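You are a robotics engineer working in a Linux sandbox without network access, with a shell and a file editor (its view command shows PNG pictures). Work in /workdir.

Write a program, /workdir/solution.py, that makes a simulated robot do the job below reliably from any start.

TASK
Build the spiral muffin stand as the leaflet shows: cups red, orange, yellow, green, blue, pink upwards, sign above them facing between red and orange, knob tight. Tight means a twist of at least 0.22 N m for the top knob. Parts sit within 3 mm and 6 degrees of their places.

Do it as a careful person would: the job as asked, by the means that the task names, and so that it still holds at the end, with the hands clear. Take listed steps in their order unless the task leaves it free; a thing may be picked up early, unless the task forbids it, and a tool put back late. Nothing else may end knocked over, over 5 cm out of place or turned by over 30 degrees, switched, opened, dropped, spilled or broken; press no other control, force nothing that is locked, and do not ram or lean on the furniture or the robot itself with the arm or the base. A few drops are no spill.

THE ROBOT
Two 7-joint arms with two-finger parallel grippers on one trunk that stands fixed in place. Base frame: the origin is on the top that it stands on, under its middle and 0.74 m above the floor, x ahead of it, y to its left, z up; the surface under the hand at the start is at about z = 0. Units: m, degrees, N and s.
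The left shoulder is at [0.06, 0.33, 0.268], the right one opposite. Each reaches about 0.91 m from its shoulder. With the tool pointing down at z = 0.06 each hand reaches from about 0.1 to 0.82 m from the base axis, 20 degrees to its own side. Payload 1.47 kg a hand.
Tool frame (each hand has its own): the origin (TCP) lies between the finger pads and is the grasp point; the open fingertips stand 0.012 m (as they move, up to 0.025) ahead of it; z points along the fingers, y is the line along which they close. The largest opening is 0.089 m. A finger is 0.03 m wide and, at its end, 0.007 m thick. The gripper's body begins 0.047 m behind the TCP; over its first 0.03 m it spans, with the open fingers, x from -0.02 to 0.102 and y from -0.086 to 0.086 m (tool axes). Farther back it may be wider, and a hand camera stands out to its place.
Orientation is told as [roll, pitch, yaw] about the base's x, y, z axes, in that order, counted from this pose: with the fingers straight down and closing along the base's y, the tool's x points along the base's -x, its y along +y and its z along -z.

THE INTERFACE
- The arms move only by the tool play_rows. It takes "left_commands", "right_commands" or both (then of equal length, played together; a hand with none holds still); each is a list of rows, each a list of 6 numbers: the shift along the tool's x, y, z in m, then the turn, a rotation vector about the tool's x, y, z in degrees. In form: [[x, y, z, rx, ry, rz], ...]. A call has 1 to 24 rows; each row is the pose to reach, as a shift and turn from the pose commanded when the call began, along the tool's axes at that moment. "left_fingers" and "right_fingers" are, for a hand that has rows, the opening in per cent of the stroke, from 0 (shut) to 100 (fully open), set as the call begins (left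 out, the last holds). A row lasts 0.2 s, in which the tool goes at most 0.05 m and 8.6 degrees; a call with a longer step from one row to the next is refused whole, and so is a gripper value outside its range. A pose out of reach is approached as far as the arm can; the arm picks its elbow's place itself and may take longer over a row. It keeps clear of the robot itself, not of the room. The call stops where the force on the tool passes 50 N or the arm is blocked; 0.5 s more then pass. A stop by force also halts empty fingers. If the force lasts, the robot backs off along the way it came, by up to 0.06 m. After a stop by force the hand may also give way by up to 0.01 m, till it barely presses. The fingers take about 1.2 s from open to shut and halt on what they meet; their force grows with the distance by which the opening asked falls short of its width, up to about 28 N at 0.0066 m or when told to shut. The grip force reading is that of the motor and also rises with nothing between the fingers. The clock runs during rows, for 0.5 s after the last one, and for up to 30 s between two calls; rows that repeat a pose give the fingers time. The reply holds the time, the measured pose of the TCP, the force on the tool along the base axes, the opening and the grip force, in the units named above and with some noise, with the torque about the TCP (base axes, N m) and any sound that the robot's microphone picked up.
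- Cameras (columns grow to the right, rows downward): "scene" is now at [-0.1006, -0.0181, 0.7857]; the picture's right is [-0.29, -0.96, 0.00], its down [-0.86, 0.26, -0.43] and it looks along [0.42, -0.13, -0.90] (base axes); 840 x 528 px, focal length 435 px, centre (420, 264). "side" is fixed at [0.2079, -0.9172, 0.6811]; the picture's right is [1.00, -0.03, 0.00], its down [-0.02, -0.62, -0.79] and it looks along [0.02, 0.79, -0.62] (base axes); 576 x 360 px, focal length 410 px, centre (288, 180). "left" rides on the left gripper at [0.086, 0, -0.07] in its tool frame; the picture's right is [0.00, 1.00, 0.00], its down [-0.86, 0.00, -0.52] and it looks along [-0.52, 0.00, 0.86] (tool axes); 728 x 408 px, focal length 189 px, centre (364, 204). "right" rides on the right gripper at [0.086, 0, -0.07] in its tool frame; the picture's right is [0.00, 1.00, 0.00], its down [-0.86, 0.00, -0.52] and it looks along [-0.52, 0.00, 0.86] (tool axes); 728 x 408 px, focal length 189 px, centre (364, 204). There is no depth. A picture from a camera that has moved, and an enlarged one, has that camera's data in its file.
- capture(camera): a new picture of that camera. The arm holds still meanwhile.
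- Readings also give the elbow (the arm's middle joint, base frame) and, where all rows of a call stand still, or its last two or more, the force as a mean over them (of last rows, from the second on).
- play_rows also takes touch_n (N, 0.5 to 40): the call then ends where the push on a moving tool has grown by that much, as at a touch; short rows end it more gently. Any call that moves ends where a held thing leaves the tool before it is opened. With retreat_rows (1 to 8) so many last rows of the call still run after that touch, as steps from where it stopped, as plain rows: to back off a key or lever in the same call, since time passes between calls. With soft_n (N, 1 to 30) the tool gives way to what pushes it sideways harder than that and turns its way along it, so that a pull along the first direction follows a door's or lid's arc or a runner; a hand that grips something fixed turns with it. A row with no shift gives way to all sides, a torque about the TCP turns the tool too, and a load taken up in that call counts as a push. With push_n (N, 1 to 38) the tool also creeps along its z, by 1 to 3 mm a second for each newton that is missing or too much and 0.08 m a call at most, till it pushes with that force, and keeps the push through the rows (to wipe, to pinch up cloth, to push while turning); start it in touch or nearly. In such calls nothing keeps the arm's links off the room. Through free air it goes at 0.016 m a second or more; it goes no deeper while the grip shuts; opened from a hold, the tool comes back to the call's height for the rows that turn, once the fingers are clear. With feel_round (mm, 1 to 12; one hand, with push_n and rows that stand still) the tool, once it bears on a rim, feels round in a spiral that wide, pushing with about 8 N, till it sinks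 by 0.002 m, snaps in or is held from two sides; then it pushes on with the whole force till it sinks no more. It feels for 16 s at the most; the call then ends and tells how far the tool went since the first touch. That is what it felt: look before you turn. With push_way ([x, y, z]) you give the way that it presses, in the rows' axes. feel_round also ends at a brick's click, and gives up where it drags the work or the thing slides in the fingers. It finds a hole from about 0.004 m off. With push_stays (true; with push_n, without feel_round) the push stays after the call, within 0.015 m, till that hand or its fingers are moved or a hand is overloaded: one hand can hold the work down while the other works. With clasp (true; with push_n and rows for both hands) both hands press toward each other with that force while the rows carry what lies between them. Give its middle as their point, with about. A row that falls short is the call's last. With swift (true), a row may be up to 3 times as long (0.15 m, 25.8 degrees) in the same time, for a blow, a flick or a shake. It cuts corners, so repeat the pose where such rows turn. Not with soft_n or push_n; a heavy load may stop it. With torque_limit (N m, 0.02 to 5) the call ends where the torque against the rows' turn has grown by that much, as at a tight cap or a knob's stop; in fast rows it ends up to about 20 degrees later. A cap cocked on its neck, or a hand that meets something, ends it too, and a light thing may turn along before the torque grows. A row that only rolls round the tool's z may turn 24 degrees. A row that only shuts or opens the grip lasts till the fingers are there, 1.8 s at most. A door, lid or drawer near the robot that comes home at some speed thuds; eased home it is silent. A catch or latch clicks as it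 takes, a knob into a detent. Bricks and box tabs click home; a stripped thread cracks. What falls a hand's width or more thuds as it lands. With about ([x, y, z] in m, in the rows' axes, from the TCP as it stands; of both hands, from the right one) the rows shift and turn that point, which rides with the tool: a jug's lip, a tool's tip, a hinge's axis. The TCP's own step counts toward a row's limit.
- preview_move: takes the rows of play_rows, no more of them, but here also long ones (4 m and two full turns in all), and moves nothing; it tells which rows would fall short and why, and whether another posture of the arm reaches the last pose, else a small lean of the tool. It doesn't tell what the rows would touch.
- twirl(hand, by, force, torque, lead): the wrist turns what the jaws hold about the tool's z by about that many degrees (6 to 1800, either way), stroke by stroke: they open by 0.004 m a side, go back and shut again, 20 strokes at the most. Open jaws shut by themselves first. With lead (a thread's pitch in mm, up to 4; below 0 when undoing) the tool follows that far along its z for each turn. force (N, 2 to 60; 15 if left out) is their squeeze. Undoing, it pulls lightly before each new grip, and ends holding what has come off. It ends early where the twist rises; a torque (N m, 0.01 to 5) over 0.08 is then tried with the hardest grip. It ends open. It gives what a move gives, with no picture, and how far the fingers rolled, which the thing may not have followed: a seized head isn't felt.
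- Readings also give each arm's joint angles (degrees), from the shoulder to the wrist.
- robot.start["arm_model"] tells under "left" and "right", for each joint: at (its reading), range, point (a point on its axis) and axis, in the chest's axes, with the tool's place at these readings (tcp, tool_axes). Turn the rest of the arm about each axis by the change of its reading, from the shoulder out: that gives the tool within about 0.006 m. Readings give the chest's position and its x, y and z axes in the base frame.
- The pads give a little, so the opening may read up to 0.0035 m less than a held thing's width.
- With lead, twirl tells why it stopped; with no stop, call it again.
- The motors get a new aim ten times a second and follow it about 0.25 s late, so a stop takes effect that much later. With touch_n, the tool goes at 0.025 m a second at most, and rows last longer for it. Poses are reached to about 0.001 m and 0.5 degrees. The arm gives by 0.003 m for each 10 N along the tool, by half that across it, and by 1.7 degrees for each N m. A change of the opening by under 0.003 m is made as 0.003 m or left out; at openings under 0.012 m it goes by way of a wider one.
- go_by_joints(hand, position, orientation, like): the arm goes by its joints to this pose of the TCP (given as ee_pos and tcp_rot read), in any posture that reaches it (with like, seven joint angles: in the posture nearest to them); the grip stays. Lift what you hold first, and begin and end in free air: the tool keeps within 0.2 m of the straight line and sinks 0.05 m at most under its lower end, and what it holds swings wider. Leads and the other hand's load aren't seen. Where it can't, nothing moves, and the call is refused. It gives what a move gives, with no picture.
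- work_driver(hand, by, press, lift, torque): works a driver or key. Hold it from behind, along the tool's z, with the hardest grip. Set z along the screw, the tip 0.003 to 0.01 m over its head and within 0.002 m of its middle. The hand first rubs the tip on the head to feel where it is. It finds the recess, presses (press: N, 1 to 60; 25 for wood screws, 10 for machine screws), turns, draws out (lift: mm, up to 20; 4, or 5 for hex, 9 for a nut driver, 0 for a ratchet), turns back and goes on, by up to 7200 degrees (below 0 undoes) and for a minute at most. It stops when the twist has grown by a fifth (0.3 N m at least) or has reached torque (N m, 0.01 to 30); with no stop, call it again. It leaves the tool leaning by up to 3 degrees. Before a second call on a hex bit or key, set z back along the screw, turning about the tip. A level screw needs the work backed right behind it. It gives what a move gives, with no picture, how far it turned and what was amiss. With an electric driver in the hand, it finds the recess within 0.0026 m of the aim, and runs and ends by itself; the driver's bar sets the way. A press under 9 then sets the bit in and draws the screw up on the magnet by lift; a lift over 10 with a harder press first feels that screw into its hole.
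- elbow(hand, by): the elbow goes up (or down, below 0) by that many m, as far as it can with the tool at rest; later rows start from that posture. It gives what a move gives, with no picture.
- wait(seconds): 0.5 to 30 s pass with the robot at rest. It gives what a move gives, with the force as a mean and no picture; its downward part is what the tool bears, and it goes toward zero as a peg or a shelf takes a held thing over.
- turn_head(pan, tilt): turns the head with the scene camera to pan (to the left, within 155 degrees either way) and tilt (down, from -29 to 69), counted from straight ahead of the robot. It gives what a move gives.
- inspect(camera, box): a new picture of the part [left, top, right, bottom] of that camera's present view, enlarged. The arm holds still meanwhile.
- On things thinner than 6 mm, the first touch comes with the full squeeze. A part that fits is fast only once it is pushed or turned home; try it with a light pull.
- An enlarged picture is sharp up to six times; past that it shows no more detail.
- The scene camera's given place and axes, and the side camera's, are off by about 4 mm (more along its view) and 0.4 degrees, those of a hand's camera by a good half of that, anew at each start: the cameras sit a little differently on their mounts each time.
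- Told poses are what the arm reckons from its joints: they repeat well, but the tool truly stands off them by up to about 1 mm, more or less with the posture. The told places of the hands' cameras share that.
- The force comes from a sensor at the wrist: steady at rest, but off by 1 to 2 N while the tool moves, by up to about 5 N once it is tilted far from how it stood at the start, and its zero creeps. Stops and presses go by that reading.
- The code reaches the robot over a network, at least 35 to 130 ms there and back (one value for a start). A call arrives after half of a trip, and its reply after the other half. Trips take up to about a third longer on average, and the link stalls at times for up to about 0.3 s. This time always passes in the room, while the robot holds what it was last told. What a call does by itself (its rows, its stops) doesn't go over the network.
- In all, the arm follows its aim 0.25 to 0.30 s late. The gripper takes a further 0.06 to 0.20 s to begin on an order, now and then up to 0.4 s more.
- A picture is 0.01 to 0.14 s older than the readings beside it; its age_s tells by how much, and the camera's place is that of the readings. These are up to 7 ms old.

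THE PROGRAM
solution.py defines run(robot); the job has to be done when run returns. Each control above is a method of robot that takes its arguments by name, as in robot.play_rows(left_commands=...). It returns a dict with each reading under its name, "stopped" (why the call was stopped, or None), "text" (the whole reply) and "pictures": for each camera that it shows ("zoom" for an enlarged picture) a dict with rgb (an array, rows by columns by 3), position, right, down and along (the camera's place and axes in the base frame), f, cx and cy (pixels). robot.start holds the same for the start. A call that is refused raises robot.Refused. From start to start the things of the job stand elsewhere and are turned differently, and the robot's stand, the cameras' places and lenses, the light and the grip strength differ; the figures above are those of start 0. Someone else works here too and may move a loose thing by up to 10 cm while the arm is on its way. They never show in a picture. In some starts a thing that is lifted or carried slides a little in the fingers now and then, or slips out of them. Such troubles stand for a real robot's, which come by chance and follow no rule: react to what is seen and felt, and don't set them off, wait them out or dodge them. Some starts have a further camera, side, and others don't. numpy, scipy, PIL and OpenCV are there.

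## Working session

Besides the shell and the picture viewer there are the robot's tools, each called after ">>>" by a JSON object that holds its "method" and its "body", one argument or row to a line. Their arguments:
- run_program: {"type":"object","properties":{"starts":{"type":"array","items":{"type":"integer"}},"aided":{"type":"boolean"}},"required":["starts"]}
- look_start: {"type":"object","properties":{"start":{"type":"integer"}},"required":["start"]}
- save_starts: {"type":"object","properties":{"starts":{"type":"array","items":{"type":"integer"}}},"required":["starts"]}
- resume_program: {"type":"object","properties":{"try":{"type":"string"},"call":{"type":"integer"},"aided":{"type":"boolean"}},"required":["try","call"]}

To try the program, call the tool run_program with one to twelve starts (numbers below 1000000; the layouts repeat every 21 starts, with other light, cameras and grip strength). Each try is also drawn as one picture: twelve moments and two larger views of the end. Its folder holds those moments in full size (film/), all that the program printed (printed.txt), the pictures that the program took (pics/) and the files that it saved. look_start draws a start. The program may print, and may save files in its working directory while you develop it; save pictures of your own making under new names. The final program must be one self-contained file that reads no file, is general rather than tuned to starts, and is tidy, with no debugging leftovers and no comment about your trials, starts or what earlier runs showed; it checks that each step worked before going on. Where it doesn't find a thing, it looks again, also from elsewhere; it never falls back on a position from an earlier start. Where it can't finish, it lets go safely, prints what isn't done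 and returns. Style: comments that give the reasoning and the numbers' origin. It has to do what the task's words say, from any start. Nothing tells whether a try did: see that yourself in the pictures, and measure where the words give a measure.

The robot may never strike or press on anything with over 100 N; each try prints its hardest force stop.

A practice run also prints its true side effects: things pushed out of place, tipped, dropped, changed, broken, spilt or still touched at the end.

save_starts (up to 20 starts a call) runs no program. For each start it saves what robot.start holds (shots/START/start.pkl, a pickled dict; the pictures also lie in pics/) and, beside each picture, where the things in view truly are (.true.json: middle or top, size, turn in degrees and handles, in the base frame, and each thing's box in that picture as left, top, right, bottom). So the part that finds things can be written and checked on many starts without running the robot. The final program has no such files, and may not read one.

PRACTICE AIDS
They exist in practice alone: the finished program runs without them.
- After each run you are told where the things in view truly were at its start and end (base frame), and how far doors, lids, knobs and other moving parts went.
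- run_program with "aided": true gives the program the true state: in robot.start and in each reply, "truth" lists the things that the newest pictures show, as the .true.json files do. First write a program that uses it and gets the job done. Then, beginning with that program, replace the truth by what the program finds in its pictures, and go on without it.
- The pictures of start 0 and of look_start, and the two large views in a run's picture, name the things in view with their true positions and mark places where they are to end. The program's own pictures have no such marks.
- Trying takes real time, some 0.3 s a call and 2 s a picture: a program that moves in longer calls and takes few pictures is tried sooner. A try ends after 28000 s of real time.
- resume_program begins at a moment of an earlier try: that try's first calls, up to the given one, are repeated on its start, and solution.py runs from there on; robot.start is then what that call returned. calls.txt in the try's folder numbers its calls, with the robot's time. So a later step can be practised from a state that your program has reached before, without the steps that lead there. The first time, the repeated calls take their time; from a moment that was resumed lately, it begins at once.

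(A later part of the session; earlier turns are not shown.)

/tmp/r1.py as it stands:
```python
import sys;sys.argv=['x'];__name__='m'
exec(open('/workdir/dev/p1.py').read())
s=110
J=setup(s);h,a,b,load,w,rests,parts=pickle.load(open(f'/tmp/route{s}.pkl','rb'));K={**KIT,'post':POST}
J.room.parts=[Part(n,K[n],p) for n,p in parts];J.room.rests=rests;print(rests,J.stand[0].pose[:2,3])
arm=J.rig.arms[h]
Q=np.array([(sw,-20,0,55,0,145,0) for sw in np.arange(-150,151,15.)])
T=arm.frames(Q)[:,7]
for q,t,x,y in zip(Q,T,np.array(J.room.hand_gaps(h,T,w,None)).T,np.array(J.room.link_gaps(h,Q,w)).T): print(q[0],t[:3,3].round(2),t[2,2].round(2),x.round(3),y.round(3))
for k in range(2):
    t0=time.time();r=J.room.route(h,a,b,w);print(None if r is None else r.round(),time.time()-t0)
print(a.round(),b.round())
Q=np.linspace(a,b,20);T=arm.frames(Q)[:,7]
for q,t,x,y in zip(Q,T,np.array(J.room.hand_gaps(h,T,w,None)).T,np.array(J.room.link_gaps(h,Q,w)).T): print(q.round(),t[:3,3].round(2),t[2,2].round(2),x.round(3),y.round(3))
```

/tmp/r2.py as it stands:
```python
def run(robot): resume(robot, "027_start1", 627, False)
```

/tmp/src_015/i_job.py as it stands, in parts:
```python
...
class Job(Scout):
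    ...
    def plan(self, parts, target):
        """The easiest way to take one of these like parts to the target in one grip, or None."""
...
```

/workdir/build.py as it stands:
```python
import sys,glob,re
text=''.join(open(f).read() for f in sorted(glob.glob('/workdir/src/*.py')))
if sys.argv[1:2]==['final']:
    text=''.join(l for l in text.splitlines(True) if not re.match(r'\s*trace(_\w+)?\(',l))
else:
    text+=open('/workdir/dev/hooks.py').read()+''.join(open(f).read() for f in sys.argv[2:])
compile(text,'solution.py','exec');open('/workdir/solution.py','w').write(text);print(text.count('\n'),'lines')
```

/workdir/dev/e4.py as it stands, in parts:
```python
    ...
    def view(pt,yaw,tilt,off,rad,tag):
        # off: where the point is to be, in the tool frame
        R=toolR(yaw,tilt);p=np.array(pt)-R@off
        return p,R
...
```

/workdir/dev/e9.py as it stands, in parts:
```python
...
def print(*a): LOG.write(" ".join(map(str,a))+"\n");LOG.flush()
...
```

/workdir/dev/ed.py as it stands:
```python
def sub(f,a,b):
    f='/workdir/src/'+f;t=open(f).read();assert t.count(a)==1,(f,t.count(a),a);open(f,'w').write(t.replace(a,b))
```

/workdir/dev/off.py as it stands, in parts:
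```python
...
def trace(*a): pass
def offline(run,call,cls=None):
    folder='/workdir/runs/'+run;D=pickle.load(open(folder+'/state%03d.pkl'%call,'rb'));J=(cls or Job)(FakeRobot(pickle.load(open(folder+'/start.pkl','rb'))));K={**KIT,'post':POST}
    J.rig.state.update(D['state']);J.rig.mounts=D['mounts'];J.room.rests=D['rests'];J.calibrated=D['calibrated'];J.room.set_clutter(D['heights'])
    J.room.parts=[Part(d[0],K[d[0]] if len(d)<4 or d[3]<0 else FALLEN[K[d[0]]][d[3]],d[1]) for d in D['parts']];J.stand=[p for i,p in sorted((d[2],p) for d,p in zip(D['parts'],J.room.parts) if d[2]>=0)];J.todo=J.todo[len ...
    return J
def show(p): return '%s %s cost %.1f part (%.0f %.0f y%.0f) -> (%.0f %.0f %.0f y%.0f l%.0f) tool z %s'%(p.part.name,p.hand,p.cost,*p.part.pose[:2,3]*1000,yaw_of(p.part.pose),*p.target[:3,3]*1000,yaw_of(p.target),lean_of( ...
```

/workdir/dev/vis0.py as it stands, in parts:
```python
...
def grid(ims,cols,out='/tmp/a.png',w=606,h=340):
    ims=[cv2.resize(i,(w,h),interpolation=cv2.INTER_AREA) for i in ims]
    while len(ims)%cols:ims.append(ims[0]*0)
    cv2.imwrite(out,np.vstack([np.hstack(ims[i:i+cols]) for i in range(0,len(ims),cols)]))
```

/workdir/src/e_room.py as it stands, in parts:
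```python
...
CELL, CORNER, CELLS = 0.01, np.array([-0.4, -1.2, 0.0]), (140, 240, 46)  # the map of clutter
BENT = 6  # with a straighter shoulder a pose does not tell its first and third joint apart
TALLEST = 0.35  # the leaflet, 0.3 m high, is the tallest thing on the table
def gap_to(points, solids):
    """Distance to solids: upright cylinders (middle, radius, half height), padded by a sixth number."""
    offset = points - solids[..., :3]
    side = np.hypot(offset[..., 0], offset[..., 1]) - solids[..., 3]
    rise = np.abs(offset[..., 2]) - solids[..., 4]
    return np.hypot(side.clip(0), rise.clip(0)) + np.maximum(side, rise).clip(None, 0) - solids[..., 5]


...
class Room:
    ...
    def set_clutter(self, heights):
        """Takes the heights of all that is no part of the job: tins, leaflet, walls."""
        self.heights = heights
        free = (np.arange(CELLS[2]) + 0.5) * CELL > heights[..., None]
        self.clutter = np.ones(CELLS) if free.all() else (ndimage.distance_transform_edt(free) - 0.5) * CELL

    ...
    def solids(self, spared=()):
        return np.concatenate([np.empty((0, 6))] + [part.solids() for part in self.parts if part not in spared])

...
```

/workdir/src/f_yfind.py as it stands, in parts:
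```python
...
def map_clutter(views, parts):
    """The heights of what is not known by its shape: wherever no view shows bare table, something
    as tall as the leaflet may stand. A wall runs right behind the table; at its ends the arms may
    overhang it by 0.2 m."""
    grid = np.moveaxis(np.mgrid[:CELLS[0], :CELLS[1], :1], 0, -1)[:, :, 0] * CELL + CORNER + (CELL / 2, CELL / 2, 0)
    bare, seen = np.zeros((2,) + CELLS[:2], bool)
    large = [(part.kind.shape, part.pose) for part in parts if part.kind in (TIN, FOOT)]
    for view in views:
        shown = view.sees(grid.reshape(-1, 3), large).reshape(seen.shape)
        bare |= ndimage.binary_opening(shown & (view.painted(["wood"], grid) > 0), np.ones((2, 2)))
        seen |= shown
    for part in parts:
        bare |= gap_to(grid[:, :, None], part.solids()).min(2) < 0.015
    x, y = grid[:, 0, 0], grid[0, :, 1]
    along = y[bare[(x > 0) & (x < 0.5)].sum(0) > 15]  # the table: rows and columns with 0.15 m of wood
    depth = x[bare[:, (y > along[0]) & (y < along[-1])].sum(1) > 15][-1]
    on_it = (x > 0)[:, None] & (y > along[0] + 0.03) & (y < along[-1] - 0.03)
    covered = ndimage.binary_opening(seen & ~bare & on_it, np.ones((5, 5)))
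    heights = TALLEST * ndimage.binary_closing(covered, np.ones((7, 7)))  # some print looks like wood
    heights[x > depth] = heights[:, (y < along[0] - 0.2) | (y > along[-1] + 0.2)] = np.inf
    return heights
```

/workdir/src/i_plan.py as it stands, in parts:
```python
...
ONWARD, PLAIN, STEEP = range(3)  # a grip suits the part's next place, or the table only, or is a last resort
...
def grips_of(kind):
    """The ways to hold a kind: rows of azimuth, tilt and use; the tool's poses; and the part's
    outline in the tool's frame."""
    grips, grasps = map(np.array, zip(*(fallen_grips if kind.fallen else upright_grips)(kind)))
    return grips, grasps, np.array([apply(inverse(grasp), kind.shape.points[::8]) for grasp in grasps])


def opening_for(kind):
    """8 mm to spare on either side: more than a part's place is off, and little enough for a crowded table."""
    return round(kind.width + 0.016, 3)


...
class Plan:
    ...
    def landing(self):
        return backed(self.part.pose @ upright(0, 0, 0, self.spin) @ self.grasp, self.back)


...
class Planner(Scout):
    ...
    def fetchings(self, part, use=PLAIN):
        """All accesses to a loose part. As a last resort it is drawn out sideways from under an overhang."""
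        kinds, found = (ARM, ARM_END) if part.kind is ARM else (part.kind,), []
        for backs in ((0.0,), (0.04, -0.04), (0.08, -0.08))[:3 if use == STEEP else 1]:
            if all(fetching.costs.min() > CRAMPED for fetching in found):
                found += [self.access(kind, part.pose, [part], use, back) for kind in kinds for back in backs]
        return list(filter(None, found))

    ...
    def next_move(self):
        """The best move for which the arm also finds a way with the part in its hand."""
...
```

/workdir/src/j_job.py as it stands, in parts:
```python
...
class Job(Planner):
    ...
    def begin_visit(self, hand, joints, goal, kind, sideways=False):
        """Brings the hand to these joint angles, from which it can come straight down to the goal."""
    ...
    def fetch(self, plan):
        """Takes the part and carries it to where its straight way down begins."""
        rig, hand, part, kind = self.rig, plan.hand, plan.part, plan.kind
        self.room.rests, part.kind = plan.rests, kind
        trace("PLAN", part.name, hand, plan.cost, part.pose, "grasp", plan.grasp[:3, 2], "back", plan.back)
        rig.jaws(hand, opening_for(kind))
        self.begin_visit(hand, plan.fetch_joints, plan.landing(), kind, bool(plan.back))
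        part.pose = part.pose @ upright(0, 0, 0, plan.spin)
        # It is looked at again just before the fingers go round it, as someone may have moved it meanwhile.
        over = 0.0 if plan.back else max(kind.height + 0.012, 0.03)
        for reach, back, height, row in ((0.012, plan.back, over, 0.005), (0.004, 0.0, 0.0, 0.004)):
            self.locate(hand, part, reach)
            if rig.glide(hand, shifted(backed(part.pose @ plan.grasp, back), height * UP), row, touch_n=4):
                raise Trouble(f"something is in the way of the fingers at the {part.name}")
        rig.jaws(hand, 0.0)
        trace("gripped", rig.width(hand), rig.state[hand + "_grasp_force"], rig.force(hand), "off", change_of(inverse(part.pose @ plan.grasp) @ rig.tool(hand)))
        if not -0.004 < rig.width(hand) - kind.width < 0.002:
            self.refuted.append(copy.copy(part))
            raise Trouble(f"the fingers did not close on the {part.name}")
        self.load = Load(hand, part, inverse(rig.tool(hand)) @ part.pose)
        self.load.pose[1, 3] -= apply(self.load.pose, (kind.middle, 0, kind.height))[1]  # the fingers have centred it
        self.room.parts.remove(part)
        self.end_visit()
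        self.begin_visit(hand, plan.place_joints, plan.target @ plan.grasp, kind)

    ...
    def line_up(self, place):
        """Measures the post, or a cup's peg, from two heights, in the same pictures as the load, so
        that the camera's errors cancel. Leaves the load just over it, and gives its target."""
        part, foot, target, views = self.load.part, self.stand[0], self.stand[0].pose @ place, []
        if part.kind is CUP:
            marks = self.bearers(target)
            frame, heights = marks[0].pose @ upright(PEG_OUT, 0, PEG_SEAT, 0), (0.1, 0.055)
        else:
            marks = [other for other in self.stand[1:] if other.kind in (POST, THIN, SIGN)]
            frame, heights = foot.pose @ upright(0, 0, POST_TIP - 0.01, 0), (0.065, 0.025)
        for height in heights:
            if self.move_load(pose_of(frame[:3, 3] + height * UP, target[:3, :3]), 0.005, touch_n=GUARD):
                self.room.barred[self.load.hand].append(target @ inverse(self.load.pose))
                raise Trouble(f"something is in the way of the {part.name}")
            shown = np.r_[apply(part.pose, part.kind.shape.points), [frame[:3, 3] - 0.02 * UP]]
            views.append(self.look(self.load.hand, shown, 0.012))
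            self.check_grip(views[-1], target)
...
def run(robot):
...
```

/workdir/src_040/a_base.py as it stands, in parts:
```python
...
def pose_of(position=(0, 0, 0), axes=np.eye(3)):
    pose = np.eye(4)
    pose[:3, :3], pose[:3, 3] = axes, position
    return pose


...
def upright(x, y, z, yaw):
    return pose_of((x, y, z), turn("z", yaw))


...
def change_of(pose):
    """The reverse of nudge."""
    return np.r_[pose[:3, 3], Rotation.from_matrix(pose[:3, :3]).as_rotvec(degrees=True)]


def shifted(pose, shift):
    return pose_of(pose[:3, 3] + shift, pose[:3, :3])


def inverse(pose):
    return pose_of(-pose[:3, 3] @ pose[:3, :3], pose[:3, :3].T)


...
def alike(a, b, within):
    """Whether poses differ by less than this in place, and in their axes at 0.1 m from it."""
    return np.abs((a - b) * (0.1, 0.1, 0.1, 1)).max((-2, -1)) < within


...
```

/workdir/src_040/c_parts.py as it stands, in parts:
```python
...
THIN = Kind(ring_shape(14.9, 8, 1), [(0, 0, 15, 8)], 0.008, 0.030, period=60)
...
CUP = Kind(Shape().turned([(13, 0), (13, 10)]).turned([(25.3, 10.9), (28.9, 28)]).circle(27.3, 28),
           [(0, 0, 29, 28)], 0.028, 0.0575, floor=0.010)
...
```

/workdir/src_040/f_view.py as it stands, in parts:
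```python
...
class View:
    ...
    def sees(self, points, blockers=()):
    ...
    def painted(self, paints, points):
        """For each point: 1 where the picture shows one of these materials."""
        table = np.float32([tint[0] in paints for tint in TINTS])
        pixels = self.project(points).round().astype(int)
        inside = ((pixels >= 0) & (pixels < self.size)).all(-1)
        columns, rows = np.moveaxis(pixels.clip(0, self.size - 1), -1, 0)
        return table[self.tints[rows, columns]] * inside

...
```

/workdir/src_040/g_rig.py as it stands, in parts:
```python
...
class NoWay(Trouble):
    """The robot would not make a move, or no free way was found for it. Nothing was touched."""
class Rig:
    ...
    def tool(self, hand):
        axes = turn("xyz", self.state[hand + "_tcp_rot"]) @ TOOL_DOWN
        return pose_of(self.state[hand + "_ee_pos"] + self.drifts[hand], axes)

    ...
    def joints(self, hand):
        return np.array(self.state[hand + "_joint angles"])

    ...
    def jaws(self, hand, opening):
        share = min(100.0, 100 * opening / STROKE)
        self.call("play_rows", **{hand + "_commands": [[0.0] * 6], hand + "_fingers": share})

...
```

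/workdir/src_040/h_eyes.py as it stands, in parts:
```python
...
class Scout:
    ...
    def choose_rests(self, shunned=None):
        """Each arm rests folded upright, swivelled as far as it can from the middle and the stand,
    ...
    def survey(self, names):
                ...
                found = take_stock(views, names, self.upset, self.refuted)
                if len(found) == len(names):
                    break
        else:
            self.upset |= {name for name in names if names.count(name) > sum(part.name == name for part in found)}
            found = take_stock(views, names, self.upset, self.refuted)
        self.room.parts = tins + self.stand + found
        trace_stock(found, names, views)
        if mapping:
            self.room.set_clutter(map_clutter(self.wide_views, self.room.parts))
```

View /tmp/a.png

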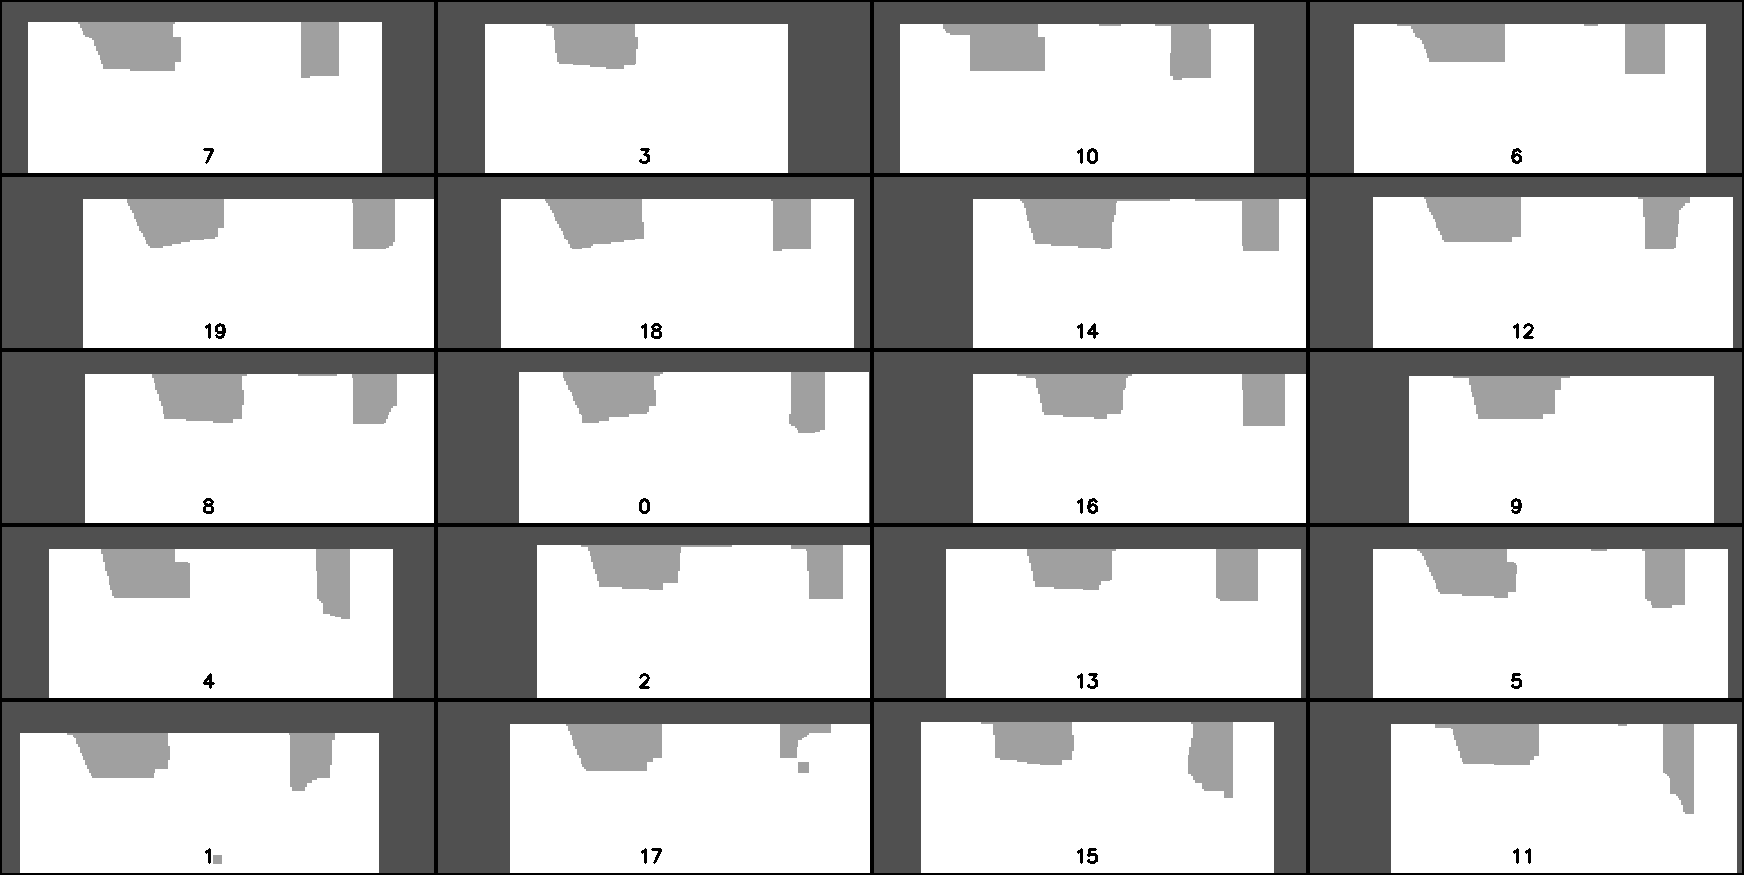

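```bash
cd /workdir; python - <<'E'
exec(open('/workdir/dev/ed.py').read())
sub('f_yfind.py','''    heights = TALLEST * ndimage.binary_closing(covered, np.ones((7, 7)))  # some print looks like wood
''','''    covered = ndimage.binary_closing(covered, np.ones((7, 7)))  # some print looks like wood
    # The leaflet faces the robot and leans back, rising by 1.9 in 1; 2.5 allows for the map's coarseness.
    behind = CELL * ndimage.maximum_filter1d(covered.cumsum(0), 7, axis=1)
    heights = covered * np.minimum(2.5 * behind, TALLEST)
''')
sub('f_yfind.py','''wherever no view shows bare table, something
    as tall as the leaflet may stand. A wall''','''wherever no view shows bare table, the
    leaflet may stand. A wall''')
sub('j_job.py','''        if part.kind is CUP:
            target = pose_of(pose[:3, 3], target[:3, :3])
''','''        if part.kind is CUP:
            # The arm's model lies just inside its rounded edges, which puts the fit 1.2 % too near.
            pose = shifted(pose, 0.012 * (pose - views[-1].pose)[:3, 3] * (1, 1, 0))
            target = pose_of(pose[:3, 3], target[:3, :3])
''')
sub('j_job.py','''        rig.jaws(hand, opening_for(kind))
        self.begin_visit(hand, plan.fetch_joints, plan.landing(), kind, bool(plan.back))
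        part.pose = part.pose @ upright(0, 0, 0, plan.spin)
''','''        landing, part.pose = plan.landing(), part.pose @ upright(0, 0, 0, plan.spin)
        rig.jaws(hand, opening_for(kind))
        self.begin_visit(hand, plan.fetch_joints, landing, kind, bool(plan.back))
''')
sub('j_job.py','''        rig.jaws(hand, 0.0)
        trace("gripped",''','''        if not alike(rig.tool(hand), part.pose @ plan.grasp, 0.003):
            trace("short", change_of(inverse(part.pose @ plan.grasp) @ rig.tool(hand)), rig.joints(hand), rig.state["text"])
            self.room.barred[hand].append(landing)
            raise NoWay(f"the {hand} hand falls short of the {part.name}")
        rig.jaws(hand, 0.0)
        trace("gripped",''')
E
sed -n '/^def map_clutter/,$p' src/f_yfind.py; cat > /tmp/q.py <<'E'
exec(open('/workdir/dev/off.py').read())
import time
J=offline('041_start70',754);H=J.room.heights;cov=np.isfinite(H)&(H>0)
behind = CELL * ndimage.maximum_filter1d(cov.cumsum(0), 7, axis=1)
J.room.set_clutter(np.where(np.isinf(H),H,cov*np.minimum(2.5*behind,TALLEST)))
t=time.time();p=J.next_move();print(show(p),p.back,time.time()-t)
part=p.part;J.choose_rests()
for y in (0.3,0.5):
  for x in np.arange(0.485,0.516,0.005):
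    part.pose=upright(x,y,0,0);F=J.fetchings(part,STEEP);print(y,round(x,3),[(f.back,round(f.costs.min(),1)) for f in F])
E
python /tmp/q.py
```

```text
def map_clutter(views, parts):
    """The heights of what is not known by its shape: wherever no view shows bare table, the
    leaflet may stand. A wall runs right behind the table; at its ends the arms may
    overhang it by 0.2 m."""
    grid = np.moveaxis(np.mgrid[:CELLS[0], :CELLS[1], :1], 0, -1)[:, :, 0] * CELL + CORNER + (CELL / 2, CELL / 2, 0)
    bare, seen = np.zeros((2,) + CELLS[:2], bool)
    large = [(part.kind.shape, part.pose) for part in parts if part.kind in (TIN, FOOT)]
    for view in views:
        shown = view.sees(grid.reshape(-1, 3), large).reshape(seen.shape)
        bare |= ndimage.binary_opening(shown & (view.painted(["wood"], grid) > 0), np.ones((2, 2)))
        seen |= shown
    for part in parts:
        bare |= gap_to(grid[:, :, None], part.solids()).min(2) < 0.015
    x, y = grid[:, 0, 0], grid[0, :, 1]
    along = y[bare[(x > 0) & (x < 0.5)].sum(0) > 15]  # the table: rows and columns with 0.15 m of wood
    depth = x[bare[:, (y > along[0]) & (y < along[-1])].sum(1) > 15][-1]
    on_it = (x > 0)[:, None] & (y > along[0] + 0.03) & (y < along[-1] - 0.03)
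    covered = ndimage.binary_opening(seen & ~bare & on_it, np.ones((5, 5)))
    covered = ndimage.binary_closing(covered, np.ones((7, 7)))  # some print looks like wood
    # The leaflet faces the robot and leans back, rising by 1.9 in 1; 2.5 allows for the map's coarseness.
    behind = CELL * ndimage.maximum_filter1d(covered.cumsum(0), 7, axis=1)
    heights = covered * np.minimum(2.5 * behind, TALLEST)
    heights[x > depth] = heights[:, (y < along[0] - 0.2) | (y > along[-1] + 0.2)] = np.inf
    return heights
thin collar left cost 2.6 part (493 326 y40) -> (289 200 222 y-90 l0) tool z [ 0.  0. -1.] 0.0 0.984046220779419
0.3 0.485 [(0.0, np.float64(1.0))]
0.3 0.49 [(0.0, np.float64(1.3))]
0.3 0.495 [(0.0, np.float64(1.9))]
0.3 0.5 []
0.3 0.505 []
0.3 0.51 []
0.3 0.515 []
0.5 0.485 [(0.0, np.float64(0.8))]
0.5 0.49 [(0.0, np.float64(1.1))]
0.5 0.495 [(0.0, np.float64(1.6))]
0.5 0.5 [(0.0, np.float64(2.1))]
0.5 0.505 []
0.5 0.51 []
0.5 0.515 []
```

```bash
cd /workdir; python - <<'E'
exec(open('/workdir/dev/ed.py').read())
sub('e_room.py','''BENT = 6 ''','''GROUND = np.moveaxis(np.mgrid[:CELLS[0], :CELLS[1], :1], 0, -1)[:, :, 0] * CELL + CORNER + (CELL / 2, CELL / 2, 0)
BENT = 6 ''')
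sub('f_yfind.py','''    grid = np.moveaxis(np.mgrid[:CELLS[0], :CELLS[1], :1], 0, -1)[:, :, 0] * CELL + CORNER + (CELL / 2, CELL / 2, 0)
''','')
sub('f_yfind.py','''view.sees(grid.reshape(-1, 3), large)''','''view.sees(GROUND.reshape(-1, 3), large)''')
sub('f_yfind.py','''shown & (view.painted(["wood"], grid) > 0)''','''shown & (view.painted(["wood"], GROUND) > 0)''')
sub('f_yfind.py','''    for part in parts:
        bare |= gap_to(grid[:, :, None], part.solids()).min(2) < 0.015
    x, y = grid[:, 0, 0], grid[0, :, 1]
''','''    bare |= ground_under(parts)
    x, y = GROUND[:, 0, 0], GROUND[0, :, 1]
''')
sub('f_yfind.py','''def map_clutter(views, parts):
    """The heights of what is not known by its shape: wherever no view shows bare table, the
    leaflet may stand. A wall runs right behind the table; at its ends the arms may
    overhang it by 0.2 m."""''','''def ground_under(parts):
    """The map's cells within 15 mm of these parts."""
    near = np.zeros(CELLS[:2], bool)
    for part in parts:
        near |= gap_to(GROUND[:, :, None], part.solids()).min(2) < 0.015
    return near


def map_clutter(views, parts):
    """The heights of what is not known by its shape: wherever no view shows bare table, the leaflet
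    may stand. A wall runs right behind the table; at its ends the arms may overhang it by 0.2 m."""''')
sub('h_eyes.py','''        if mapping:
            self.room.set_clutter(map_clutter(self.wide_views, self.room.parts))
''','''        heights = map_clutter(self.wide_views, self.room.parts) if mapping else self.room.heights
        # A part that has rolled up to the leaflet shows that the coarse map may give way there.
        self.room.set_clutter(np.where(ground_under(found) & (heights < 0.1), 0.0, heights))
''')
E
cat > /tmp/q.py <<'E'
exec(open('/workdir/dev/off.py').read())
import time
J=offline('041_start70',754);H=J.room.heights;cov=np.isfinite(H)&(H>0)
behind = CELL * ndimage.maximum_filter1d(cov.cumsum(0), 7, axis=1)
H=np.where(np.isinf(H),H,cov*np.minimum(2.5*behind,TALLEST))
part=[p for p in J.loose if p.name=='thin collar'][0];J.choose_rests()
for y in (0.3,0.5):
  for x in np.arange(0.495,0.516,0.005):
    part.pose=upright(x,y,0,0);J.room.set_clutter(np.where(ground_under([part])&(H<.1),0,H));F=J.fetchings(part,STEEP);print(y,round(x,3),[(f.back,round(f.costs.min(),1),grips_of(THIN)[0][f.costs.min(0).argmin()]) for f in F])
E
python /tmp/q.py; python build.py dev
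```

```text
0.3 0.495 [(0.0, np.float64(1.9), array([0, 0, 0]))]
0.3 0.5 []
0.3 0.505 []
0.3 0.51 []
0.3 0.515 []
0.5 0.495 [(0.0, np.float64(1.6), array([165, -55,   2]))]
0.5 0.5 [(0.0, np.float64(2.1), array([165, -55,   2]))]
0.5 0.505 []
0.5 0.51 []
0.5 0.515 []
2276 lines
```

```bash
cd /workdir; cp src_040/h_eyes.py src/h_eyes.py; python - <<'E'
exec(open('/workdir/dev/ed.py').read())
import re
t=open('/workdir/src/e_room.py').read();t=re.sub(r'GROUND = .*\n','',t);open('/workdir/src/e_room.py','w').write(t)
t=open('/workdir/src/f_yfind.py').read();o=open('/workdir/src_040/f_yfind.py').read()
t=t[:t.index('def ground_under')]+o[o.index('def map_clutter'):];open('/workdir/src/f_yfind.py','w').write(t)
sub('f_yfind.py','''    heights = TALLEST * ndimage.binary_closing(covered, np.ones((7, 7)))  # some print looks like wood
''','''    covered = ndimage.binary_closing(covered, np.ones((7, 7)))  # some print looks like wood
    # The leaflet faces the robot and leans back, rising by 1.9 in 1. It is mapped steeper than that,
    # but from its second cell on, so that the fingers may take a part that has rolled up to it.
    behind = CELL * (ndimage.maximum_filter1d(covered.cumsum(0), 7, axis=1) - 1)
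    heights = covered * np.minimum(2.5 * behind, TALLEST)
''')
sub('f_yfind.py','''wherever no view shows bare table, something
    as tall as the leaflet may stand. A wall runs right behind the table; at its ends the arms may
    overhang it by 0.2 m."""''','''wherever no view shows bare table, the leaflet
    may stand. A wall runs right behind the table; at its ends the arms may overhang it by 0.2 m."""''')
E
cat > /tmp/q.py <<'E'
exec(open('/workdir/dev/off.py').read())
import time
J=offline('041_start70',754);H=J.room.heights;cov=np.isfinite(H)&(H>0)
behind = CELL * (ndimage.maximum_filter1d(cov.cumsum(0), 7, axis=1)-1)
H=np.where(np.isinf(H),H,cov*np.minimum(2.5*behind,TALLEST));J.room.set_clutter(H)
part=[p for p in J.loose if p.name=='thin collar'][0];J.choose_rests()
for y in (0.3,0.5):
  for x in np.arange(0.495,0.516,0.005):
    part.pose=upright(x,y,0,0);F=J.fetchings(part,STEEP);print(y,round(x,3),[(f.back,round(f.costs.min(),1),grips_of(THIN)[0][f.costs.min(0).argmin()]) for f in F])
E
python /tmp/q.py; python build.py dev; diff src_040/f_yfind.py src/f_yfind.py; cat dev/mk.sh
```

```text
0.3 0.495 [(0.0, np.float64(1.0), array([0, 0, 0]))]
0.3 0.5 [(0.0, np.float64(1.3), array([0, 0, 0]))]
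0.3 0.505 [(0.0, np.float64(1.9), array([0, 0, 0]))]
0.3 0.51 []
0.3 0.515 []
0.5 0.495 [(0.0, np.float64(0.8), array([0, 0, 0]))]
0.5 0.5 [(0.0, np.float64(1.2), array([0, 0, 0]))]
0.5 0.505 [(0.0, np.float64(1.8), array([0, 0, 0]))]
0.5 0.51 [(0.0, np.float64(2.8), array([180, -55,   2]))]
0.5 0.515 []
2269 lines
102a103
>     tops = tops[kind.shape.hides(tops * (1, 1, 0), 10 * UP)]  # the bulk is wider than a thin plate
136a138
>     shifts = (np.zeros(3), *(0.006 * RING[::2]))  # a patch's middle is not quite the thing's
139c141,142
<         shares = view.painted(paints, carry(poses, tops)).mean(1) * view.painted(["wood"], carry(poses, margin)).mean(1)
---
>         shares = np.max([view.painted(paints, carry(poses, tops) + shift).mean(1)
>                          * view.painted(["wood"], carry(poses, margin) + shift).mean(1) for shift in shifts], 0)
182,184c185,186
<     """The heights of what is not known by its shape: wherever no view shows bare table, something
<     as tall as the leaflet may stand. A wall runs right behind the table; at its ends the arms may
<     overhang it by 0.2 m."""
---
>     """The heights of what is not known by its shape: wherever no view shows bare table, the leaflet
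>     may stand. A wall runs right behind the table; at its ends the arms may overhang it by 0.2 m."""
199c201,205
<     heights = TALLEST * ndimage.binary_closing(covered, np.ones((7, 7)))  # some print looks like wood
---
>     covered = ndimage.binary_closing(covered, np.ones((7, 7)))  # some print looks like wood
>     # The leaflet faces the robot and leans back, rising by 1.9 in 1. It is mapped steeper than that,
>     # but from its second cell on, so that the fingers may take a part that has rolled up to it.
>     behind = CELL * (ndimage.maximum_filter1d(covered.cumsum(0), 7, axis=1) - 1)
>     heights = covered * np.minimum(2.5 * behind, TALLEST)
cd /workdir; printf 'def run(robot): resume(robot, "%s", %s, %s)\n' $1 $2 ${3:-True} > /tmp/r2.py; python build.py dev dev/r1.py /tmp/r2.py $4
```

```bash
cd /workdir; cat dev/r1.py; sed -n 236,246p runs/040_start70/calls.txt
```

```text
def resume(robot, run, call, ready=True):
    """Goes on with the job from a saved planning state."""
    global Job
    J = restore(robot, "/workdir/runs/" + run, call); _S["calls"] = call; _S["rig"] = J.rig
    if ready:
        get_ready = J.get_ready
        def once(): J.get_ready = get_ready
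        J.get_ready = once
    Job = lambda robot: J
    _run3(robot)
_run3 = run
236 384.2 s go_by_joints
237 385.8 s go_by_joints
238 387.3 s go_by_joints
239 388.7 s go_by_joints
240 390.5 s go_by_joints
241 392.1 s go_by_joints
242 392.2 s capture
243 392.4 s inspect
244 409.6 s play_rows
245 411.6 s go_by_joints
246 413.8 s go_by_joints
```

```bash
cd /workdir; sh dev/mk.sh 040_start70 243 False
```

```text
2282 lines
```

>>> {"method": "resume_program", "body": {
  "try": "040_start70",
  "call": 243,
  "aided": true
}}

```text
start 70: the program ran to its end; ended at 1489 s after 688 calls; force stops 0; side effects: none; picture: runs/042_start70/film.png
truly, at the start (base frame, m): stand foot middle [0.29, 0.2, 0.122], turned -90.0 degrees; thick collar middle [0.482, 0.161, 0.009], turned -81.0 degrees; stand arm middle [0.134, 0.427, 0.013], turned 175.0 degrees; red muffin cup middle [0.307, -0.145, 0.014], turned -90.0 degrees; stand arm middle [0.178, 0.334, 0.013], turned -164.0 degrees; orange muffin cup middle [0.43, 0.486, 0.014], turned -52.0 degrees; stand arm middle [0.443, 0.254, 0.013], turned -58.0 degrees; yellow muffin cup middle [0.413, -0.021, 0.014], turned -108.0 degrees; stand arm middle [0.113, 0.207, 0.013], turned 78.0 degrees; green muffin cup middle [0.154, 0.501, 0.014], turned -101.0 degrees; stand arm middle [0.176, 0.022, 0.013], turned -55.0 degrees; blue muffin cup middle [0.091, -0.085, 0.014], turned -99.0 degrees; stand arm middle [0.286, 0.03, 0.013], turned -80.0 degrees; pink muffin cup middle [0.332, 0.461, 0.014], turned -76.0 degrees; name sign middle [0.533, 0.083, 0.013], turned 40.0 degrees; thin collar middle [0.339, 0.585, 0.004], turned 25.0 degrees
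truly, at the end (base frame, m): stand foot middle [0.29, 0.2, 0.122], turned -90.0 degrees; thick collar middle [0.29, 0.2, 0.031], turned -90.0 degrees; stand arm middle [0.254, 0.179, 0.182], turned -150.0 degrees; red muffin cup middle [0.291, 0.115, 0.061], turned 15.0 degrees; stand arm middle [0.29, 0.159, 0.053], turned -90.0 degrees; orange muffin cup middle [0.363, 0.157, 0.087], turned -126.0 degrees; stand arm middle [0.254, 0.221, 0.156], turned 150.0 degrees; yellow muffin cup middle [0.363, 0.242, 0.113], turned -36.0 degrees; stand arm middle [0.29, 0.242, 0.13], turned 90.0 degrees; green muffin cup middle [0.29, 0.285, 0.138], turned -162.0 degrees; stand arm middle [0.326, 0.179, 0.079], turned -30.0 degrees; blue muffin cup middle [0.217, 0.242, 0.164], turned -62.0 degrees; stand arm middle [0.326, 0.221, 0.104], turned 30.0 degrees; pink muffin cup middle [0.216, 0.157, 0.19], turned 148.0 degrees; name sign middle [0.291, 0.199, 0.208], turned 30.0 degrees; thin collar middle [0.291, 0.2, 0.224], turned -30.0 degrees
The muffin stand is built.
```

```bash
cd /workdir; grep -v "route\|feel\|  run \|swing off" runs/042_start70/log.txt | head -40 | cut -c1-220; grep -c "run.*touch" runs/042_start70/log.txt; grep "TROUBLE\|line up.*cup" runs/042_start70/log.txt
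```

```text
 412.3 #257 stock 3 views; missing [] errors [1.4 1.2 0.2 0.7 0.8 0.6 1.3] fallen []
 412.3 #257 spiral 0 [0.5, 0.5, 0.5, 0.6, 0.8, 0.4, 0.4]
 412.3 #257 PLAN arm left 3.464 <288.5 92.2 0.0 y-78.8 l0.0> grasp [-0.1736 0 -0.9848] back 0.04
 454.6 #270 locate arm <289.3 92.6 -1.0 y-78.7 l0.0> 0.745 needed 0.6407 moved [-0.25 0.89 -1.04 mm 0.00 0.00 0.14] TRUE(7.7 -41.6 1.0 y0.7)
 459.5 #272 locate arm <289.3 93.3 -1.3 y-78.7 l0.0> 0.7332 needed 0.45 moved [-0.63 0.19 -0.30 mm 0.00 0.00 0.01] TRUE(7.7 -42.3 1.3 y0.7)
 463.8 #274 gripped 0.0257 25.8 [-0.1 0 0.1] off [0.45 0.07 -0.12 mm -0.18 -0.00 0.13]
 478.9 #284 PLAN arm left 1.502 <151.8 56.0 0.0 y-55.3 l0.0> grasp [-0.5332 -0.3078 -0.788] back 0
 491.0 #291 locate arm <151.3 55.5 -0.3 y-55.3 l0.0> 0.8263 needed 0.4542 moved [0.13 -0.71 -0.35 mm 0.00 0.00 -0.00] TRUE(1.1 0.6 0.3 y0.3)
 493.4 #293 locate arm <151.5 55.9 -0.2 y-55.3 l0.0> 0.8803 needed 0.45 moved [-0.17 0.44 0.19 mm 0.00 0.00 -0.07] TRUE(0.9 0.2 0.2 y0.3)
 497.9 #295 gripped 0.03 26.4 [-0.5 0.7 0.9] off [0.36 -0.55 -0.75 mm -0.38 0.30 -0.10]
 505.5 #303 in hand arm [-0.00 0.04 0.14 mm 0.01 0.12 0.07] 0.824 0.03 TRUE(0.7 -0.0 0.5 y0.1)
 508.9 #305 in hand arm [-0.01 -0.02 0.02 mm 0.00 0.07 0.06] 0.8293 0.03 TRUE(0.4 0.2 -0.7 y0.1)
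 508.9 #305 line up arm [0.24 -0.14 0.05 mm 0.00 0.00 -0.08] 0.8908 0.9021
 540.0 #327 seat arm [-0.15 0.00 -0.15 mm -0.00 0.35 0.38] 0.856 TRUE(0.6 -0.0 -1.0 y0.2)
 543.0 #328 PLAN arm right 1.224 <480.0 -160.0 0.0 y60.0 l0.0> grasp [-0.2106 0.5785 -0.788] back 0
 563.4 #341 locate arm <479.2 -161.2 -0.5 y60.4 l0.0> 0.9196 needed 0.45 moved [-1.42 0.14 -0.47 mm 0.00 0.00 0.41] TRUE(0.3 0.1 0.5 y0.6)
 566.4 #343 locate arm <479.3 -160.9 -0.6 y60.4 l0.0> 0.9354 needed 0.45 moved [0.29 -0.03 -0.13 mm 0.00 0.00 -0.00] TRUE(0.2 -0.2 0.6 y0.6)
 570.8 #345 gripped 0.0296 25.8 [0.6 0.7 -0.6] off [0.25 -0.28 0.94 mm -0.13 0.10 0.08]
 578.7 #352 in hand arm [0.17 -0.12 -0.25 mm -0.03 0.09 0.12] 0.8575 0.0296 TRUE(1.2 0.2 0.5 y0.1)
 581.8 #354 in hand arm [-0.02 0.07 -0.05 mm -0.01 0.00 0.03] 0.8676 0.0296 TRUE(0.3 -0.9 0.3 y0.0)
 581.8 #354 line up arm [-0.56 -0.12 -0.19 mm 0.00 0.00 -0.04] 0.8253 0.8232
 613.0 #377 seat arm [-0.32 0.00 -0.42 mm -0.00 1.11 -0.32] 0.8142 TRUE(0.6 -0.1 -0.8 y0.2)
 615.8 #378 PLAN arm left 1.714 <103.8 165.8 0.0 y78.0 l0.0> grasp [0.3957 0.4716 -0.788] back 0
 634.7 #389    watch scene 0 0 0.4215 0 [-0.0122 0.125]
 634.7 #391 locate arm <103.4 166.0 -0.4 y77.6 l0.0> 0.8565 needed 0.45 moved [0.06 0.41 -0.36 mm 0.00 0.00 -0.41] TRUE(0.7 0.5 0.4 y0.4)
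 637.1 #393 locate arm <103.2 166.0 -0.4 y77.5 l0.0> 0.7947 needed 0.45 moved [0.01 0.15 -0.03 mm 0.00 0.00 -0.07] TRUE(0.8 0.5 0.4 y0.5)
 641.5 #395 gripped 0.0293 25.9 [0 1.7 0.5] off [-0.17 0.03 -0.11 mm 0.17 0.10 0.34]
 648.3 #403 in hand arm [0.13 -0.14 -0.17 mm 0.02 0.18 0.16] 0.8694 0.0293 TRUE(-0.0 -0.4 -0.2 y0.3)
 651.4 #405 in hand arm [0.10 -0.01 0.06 mm 0.01 0.06 0.15] 0.8861 0.0293 TRUE(0.1 -0.5 -0.0 y0.1)
 651.4 #405 line up arm [0.12 0.32 0.05 mm 0.00 0.00 -0.05] 0.8644 0.8727
 681.4 #428 seat arm [-0.36 0.11 -0.58 mm 0.00 1.50 -0.01] 0.8653 TRUE(0.1 -0.8 -1.1 y0.3)
 683.8 #429 PLAN arm left 1.95 <420.5 288.3 0.0 y-58.2 l0.0> grasp [0.5332 -0.3078 -0.788] back 0
 701.2 #440 locate arm <420.3 289.7 0.2 y-58.2 l0.0> 0.9328 needed 0.45 moved [-1.35 0.61 0.17 mm 0.00 0.00 0.04] TRUE(0.8 -0.5 -0.2 y0.2)
 703.7 #442 locate arm <420.3 289.7 -0.1 y-58.2 l0.0> 0.8557 needed 0.45 moved [0.05 -0.04 -0.26 mm 0.00 0.00 0.03] TRUE(0.8 -0.4 0.1 y0.2)
 708.5 #444 gripped 0.03 25.8 [-0.4 -1.8 -1.3] off [-0.23 -0.72 -0.20 mm -0.02 -0.00 0.11]
 724.0 #455 in hand arm [0.08 0.03 -0.47 mm 0.01 -0.02 -0.01] 0.9138 0.03 TRUE(0.3 -0.1 -0.4 y0.4)
 727.1 #457 in hand arm [0.25 0.08 0.03 mm 0.01 0.02 0.07] 0.9174 0.03 TRUE(0.1 -0.5 -0.1 y-0.1)
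 727.1 #457 line up arm [0.28 -0.02 0.08 mm 0.00 0.00 -0.04] 0.8834 0.8344
 755.0 #479 seat arm [-0.39 -0.50 -0.88 mm -0.00 1.36 0.07] 0.9174 TRUE(0.1 0.0 -1.1 y0.3)
 757.2 #480 PLAN arm left 2.112 <175.5 423.3 0.0 y174.7 l0.0> grasp [0.6157 0 -0.788] back 0
1
 841.8 #544 line up red cup [0.96 0.06 0.56 mm 0.00 0.00 0.16] 0.8131 0.5644
 914.2 #592 line up orange cup [-0.57 -0.44 -0.37 mm 0.00 0.00 0.18] 0.773 0.86
 965.9 #631 line up yellow cup [0.29 0.17 -0.18 mm 0.00 0.00 0.19] 0.8882 0.71
1014.6 #668 line up green cup [0.01 -0.69 -0.36 mm 0.00 0.00 -0.63] 0.8911 0.8672
1062.7 #707 line up blue cup [-1.19 0.33 -0.63 mm 0.00 0.00 -0.23] 0.8732 0.8581
1111.6 #747 line up pink cup [1.19 2.04 -0.57 mm 0.00 0.00 0.95] 0.8747 0.7951
```

```bash
cd /workdir; python build.py dev; rm -rf src_043; cp -r src src_043; df -h /workdir | tail -1
```

```text
2269 lines
/dev/vda        252G   12G   70G  15% /
```

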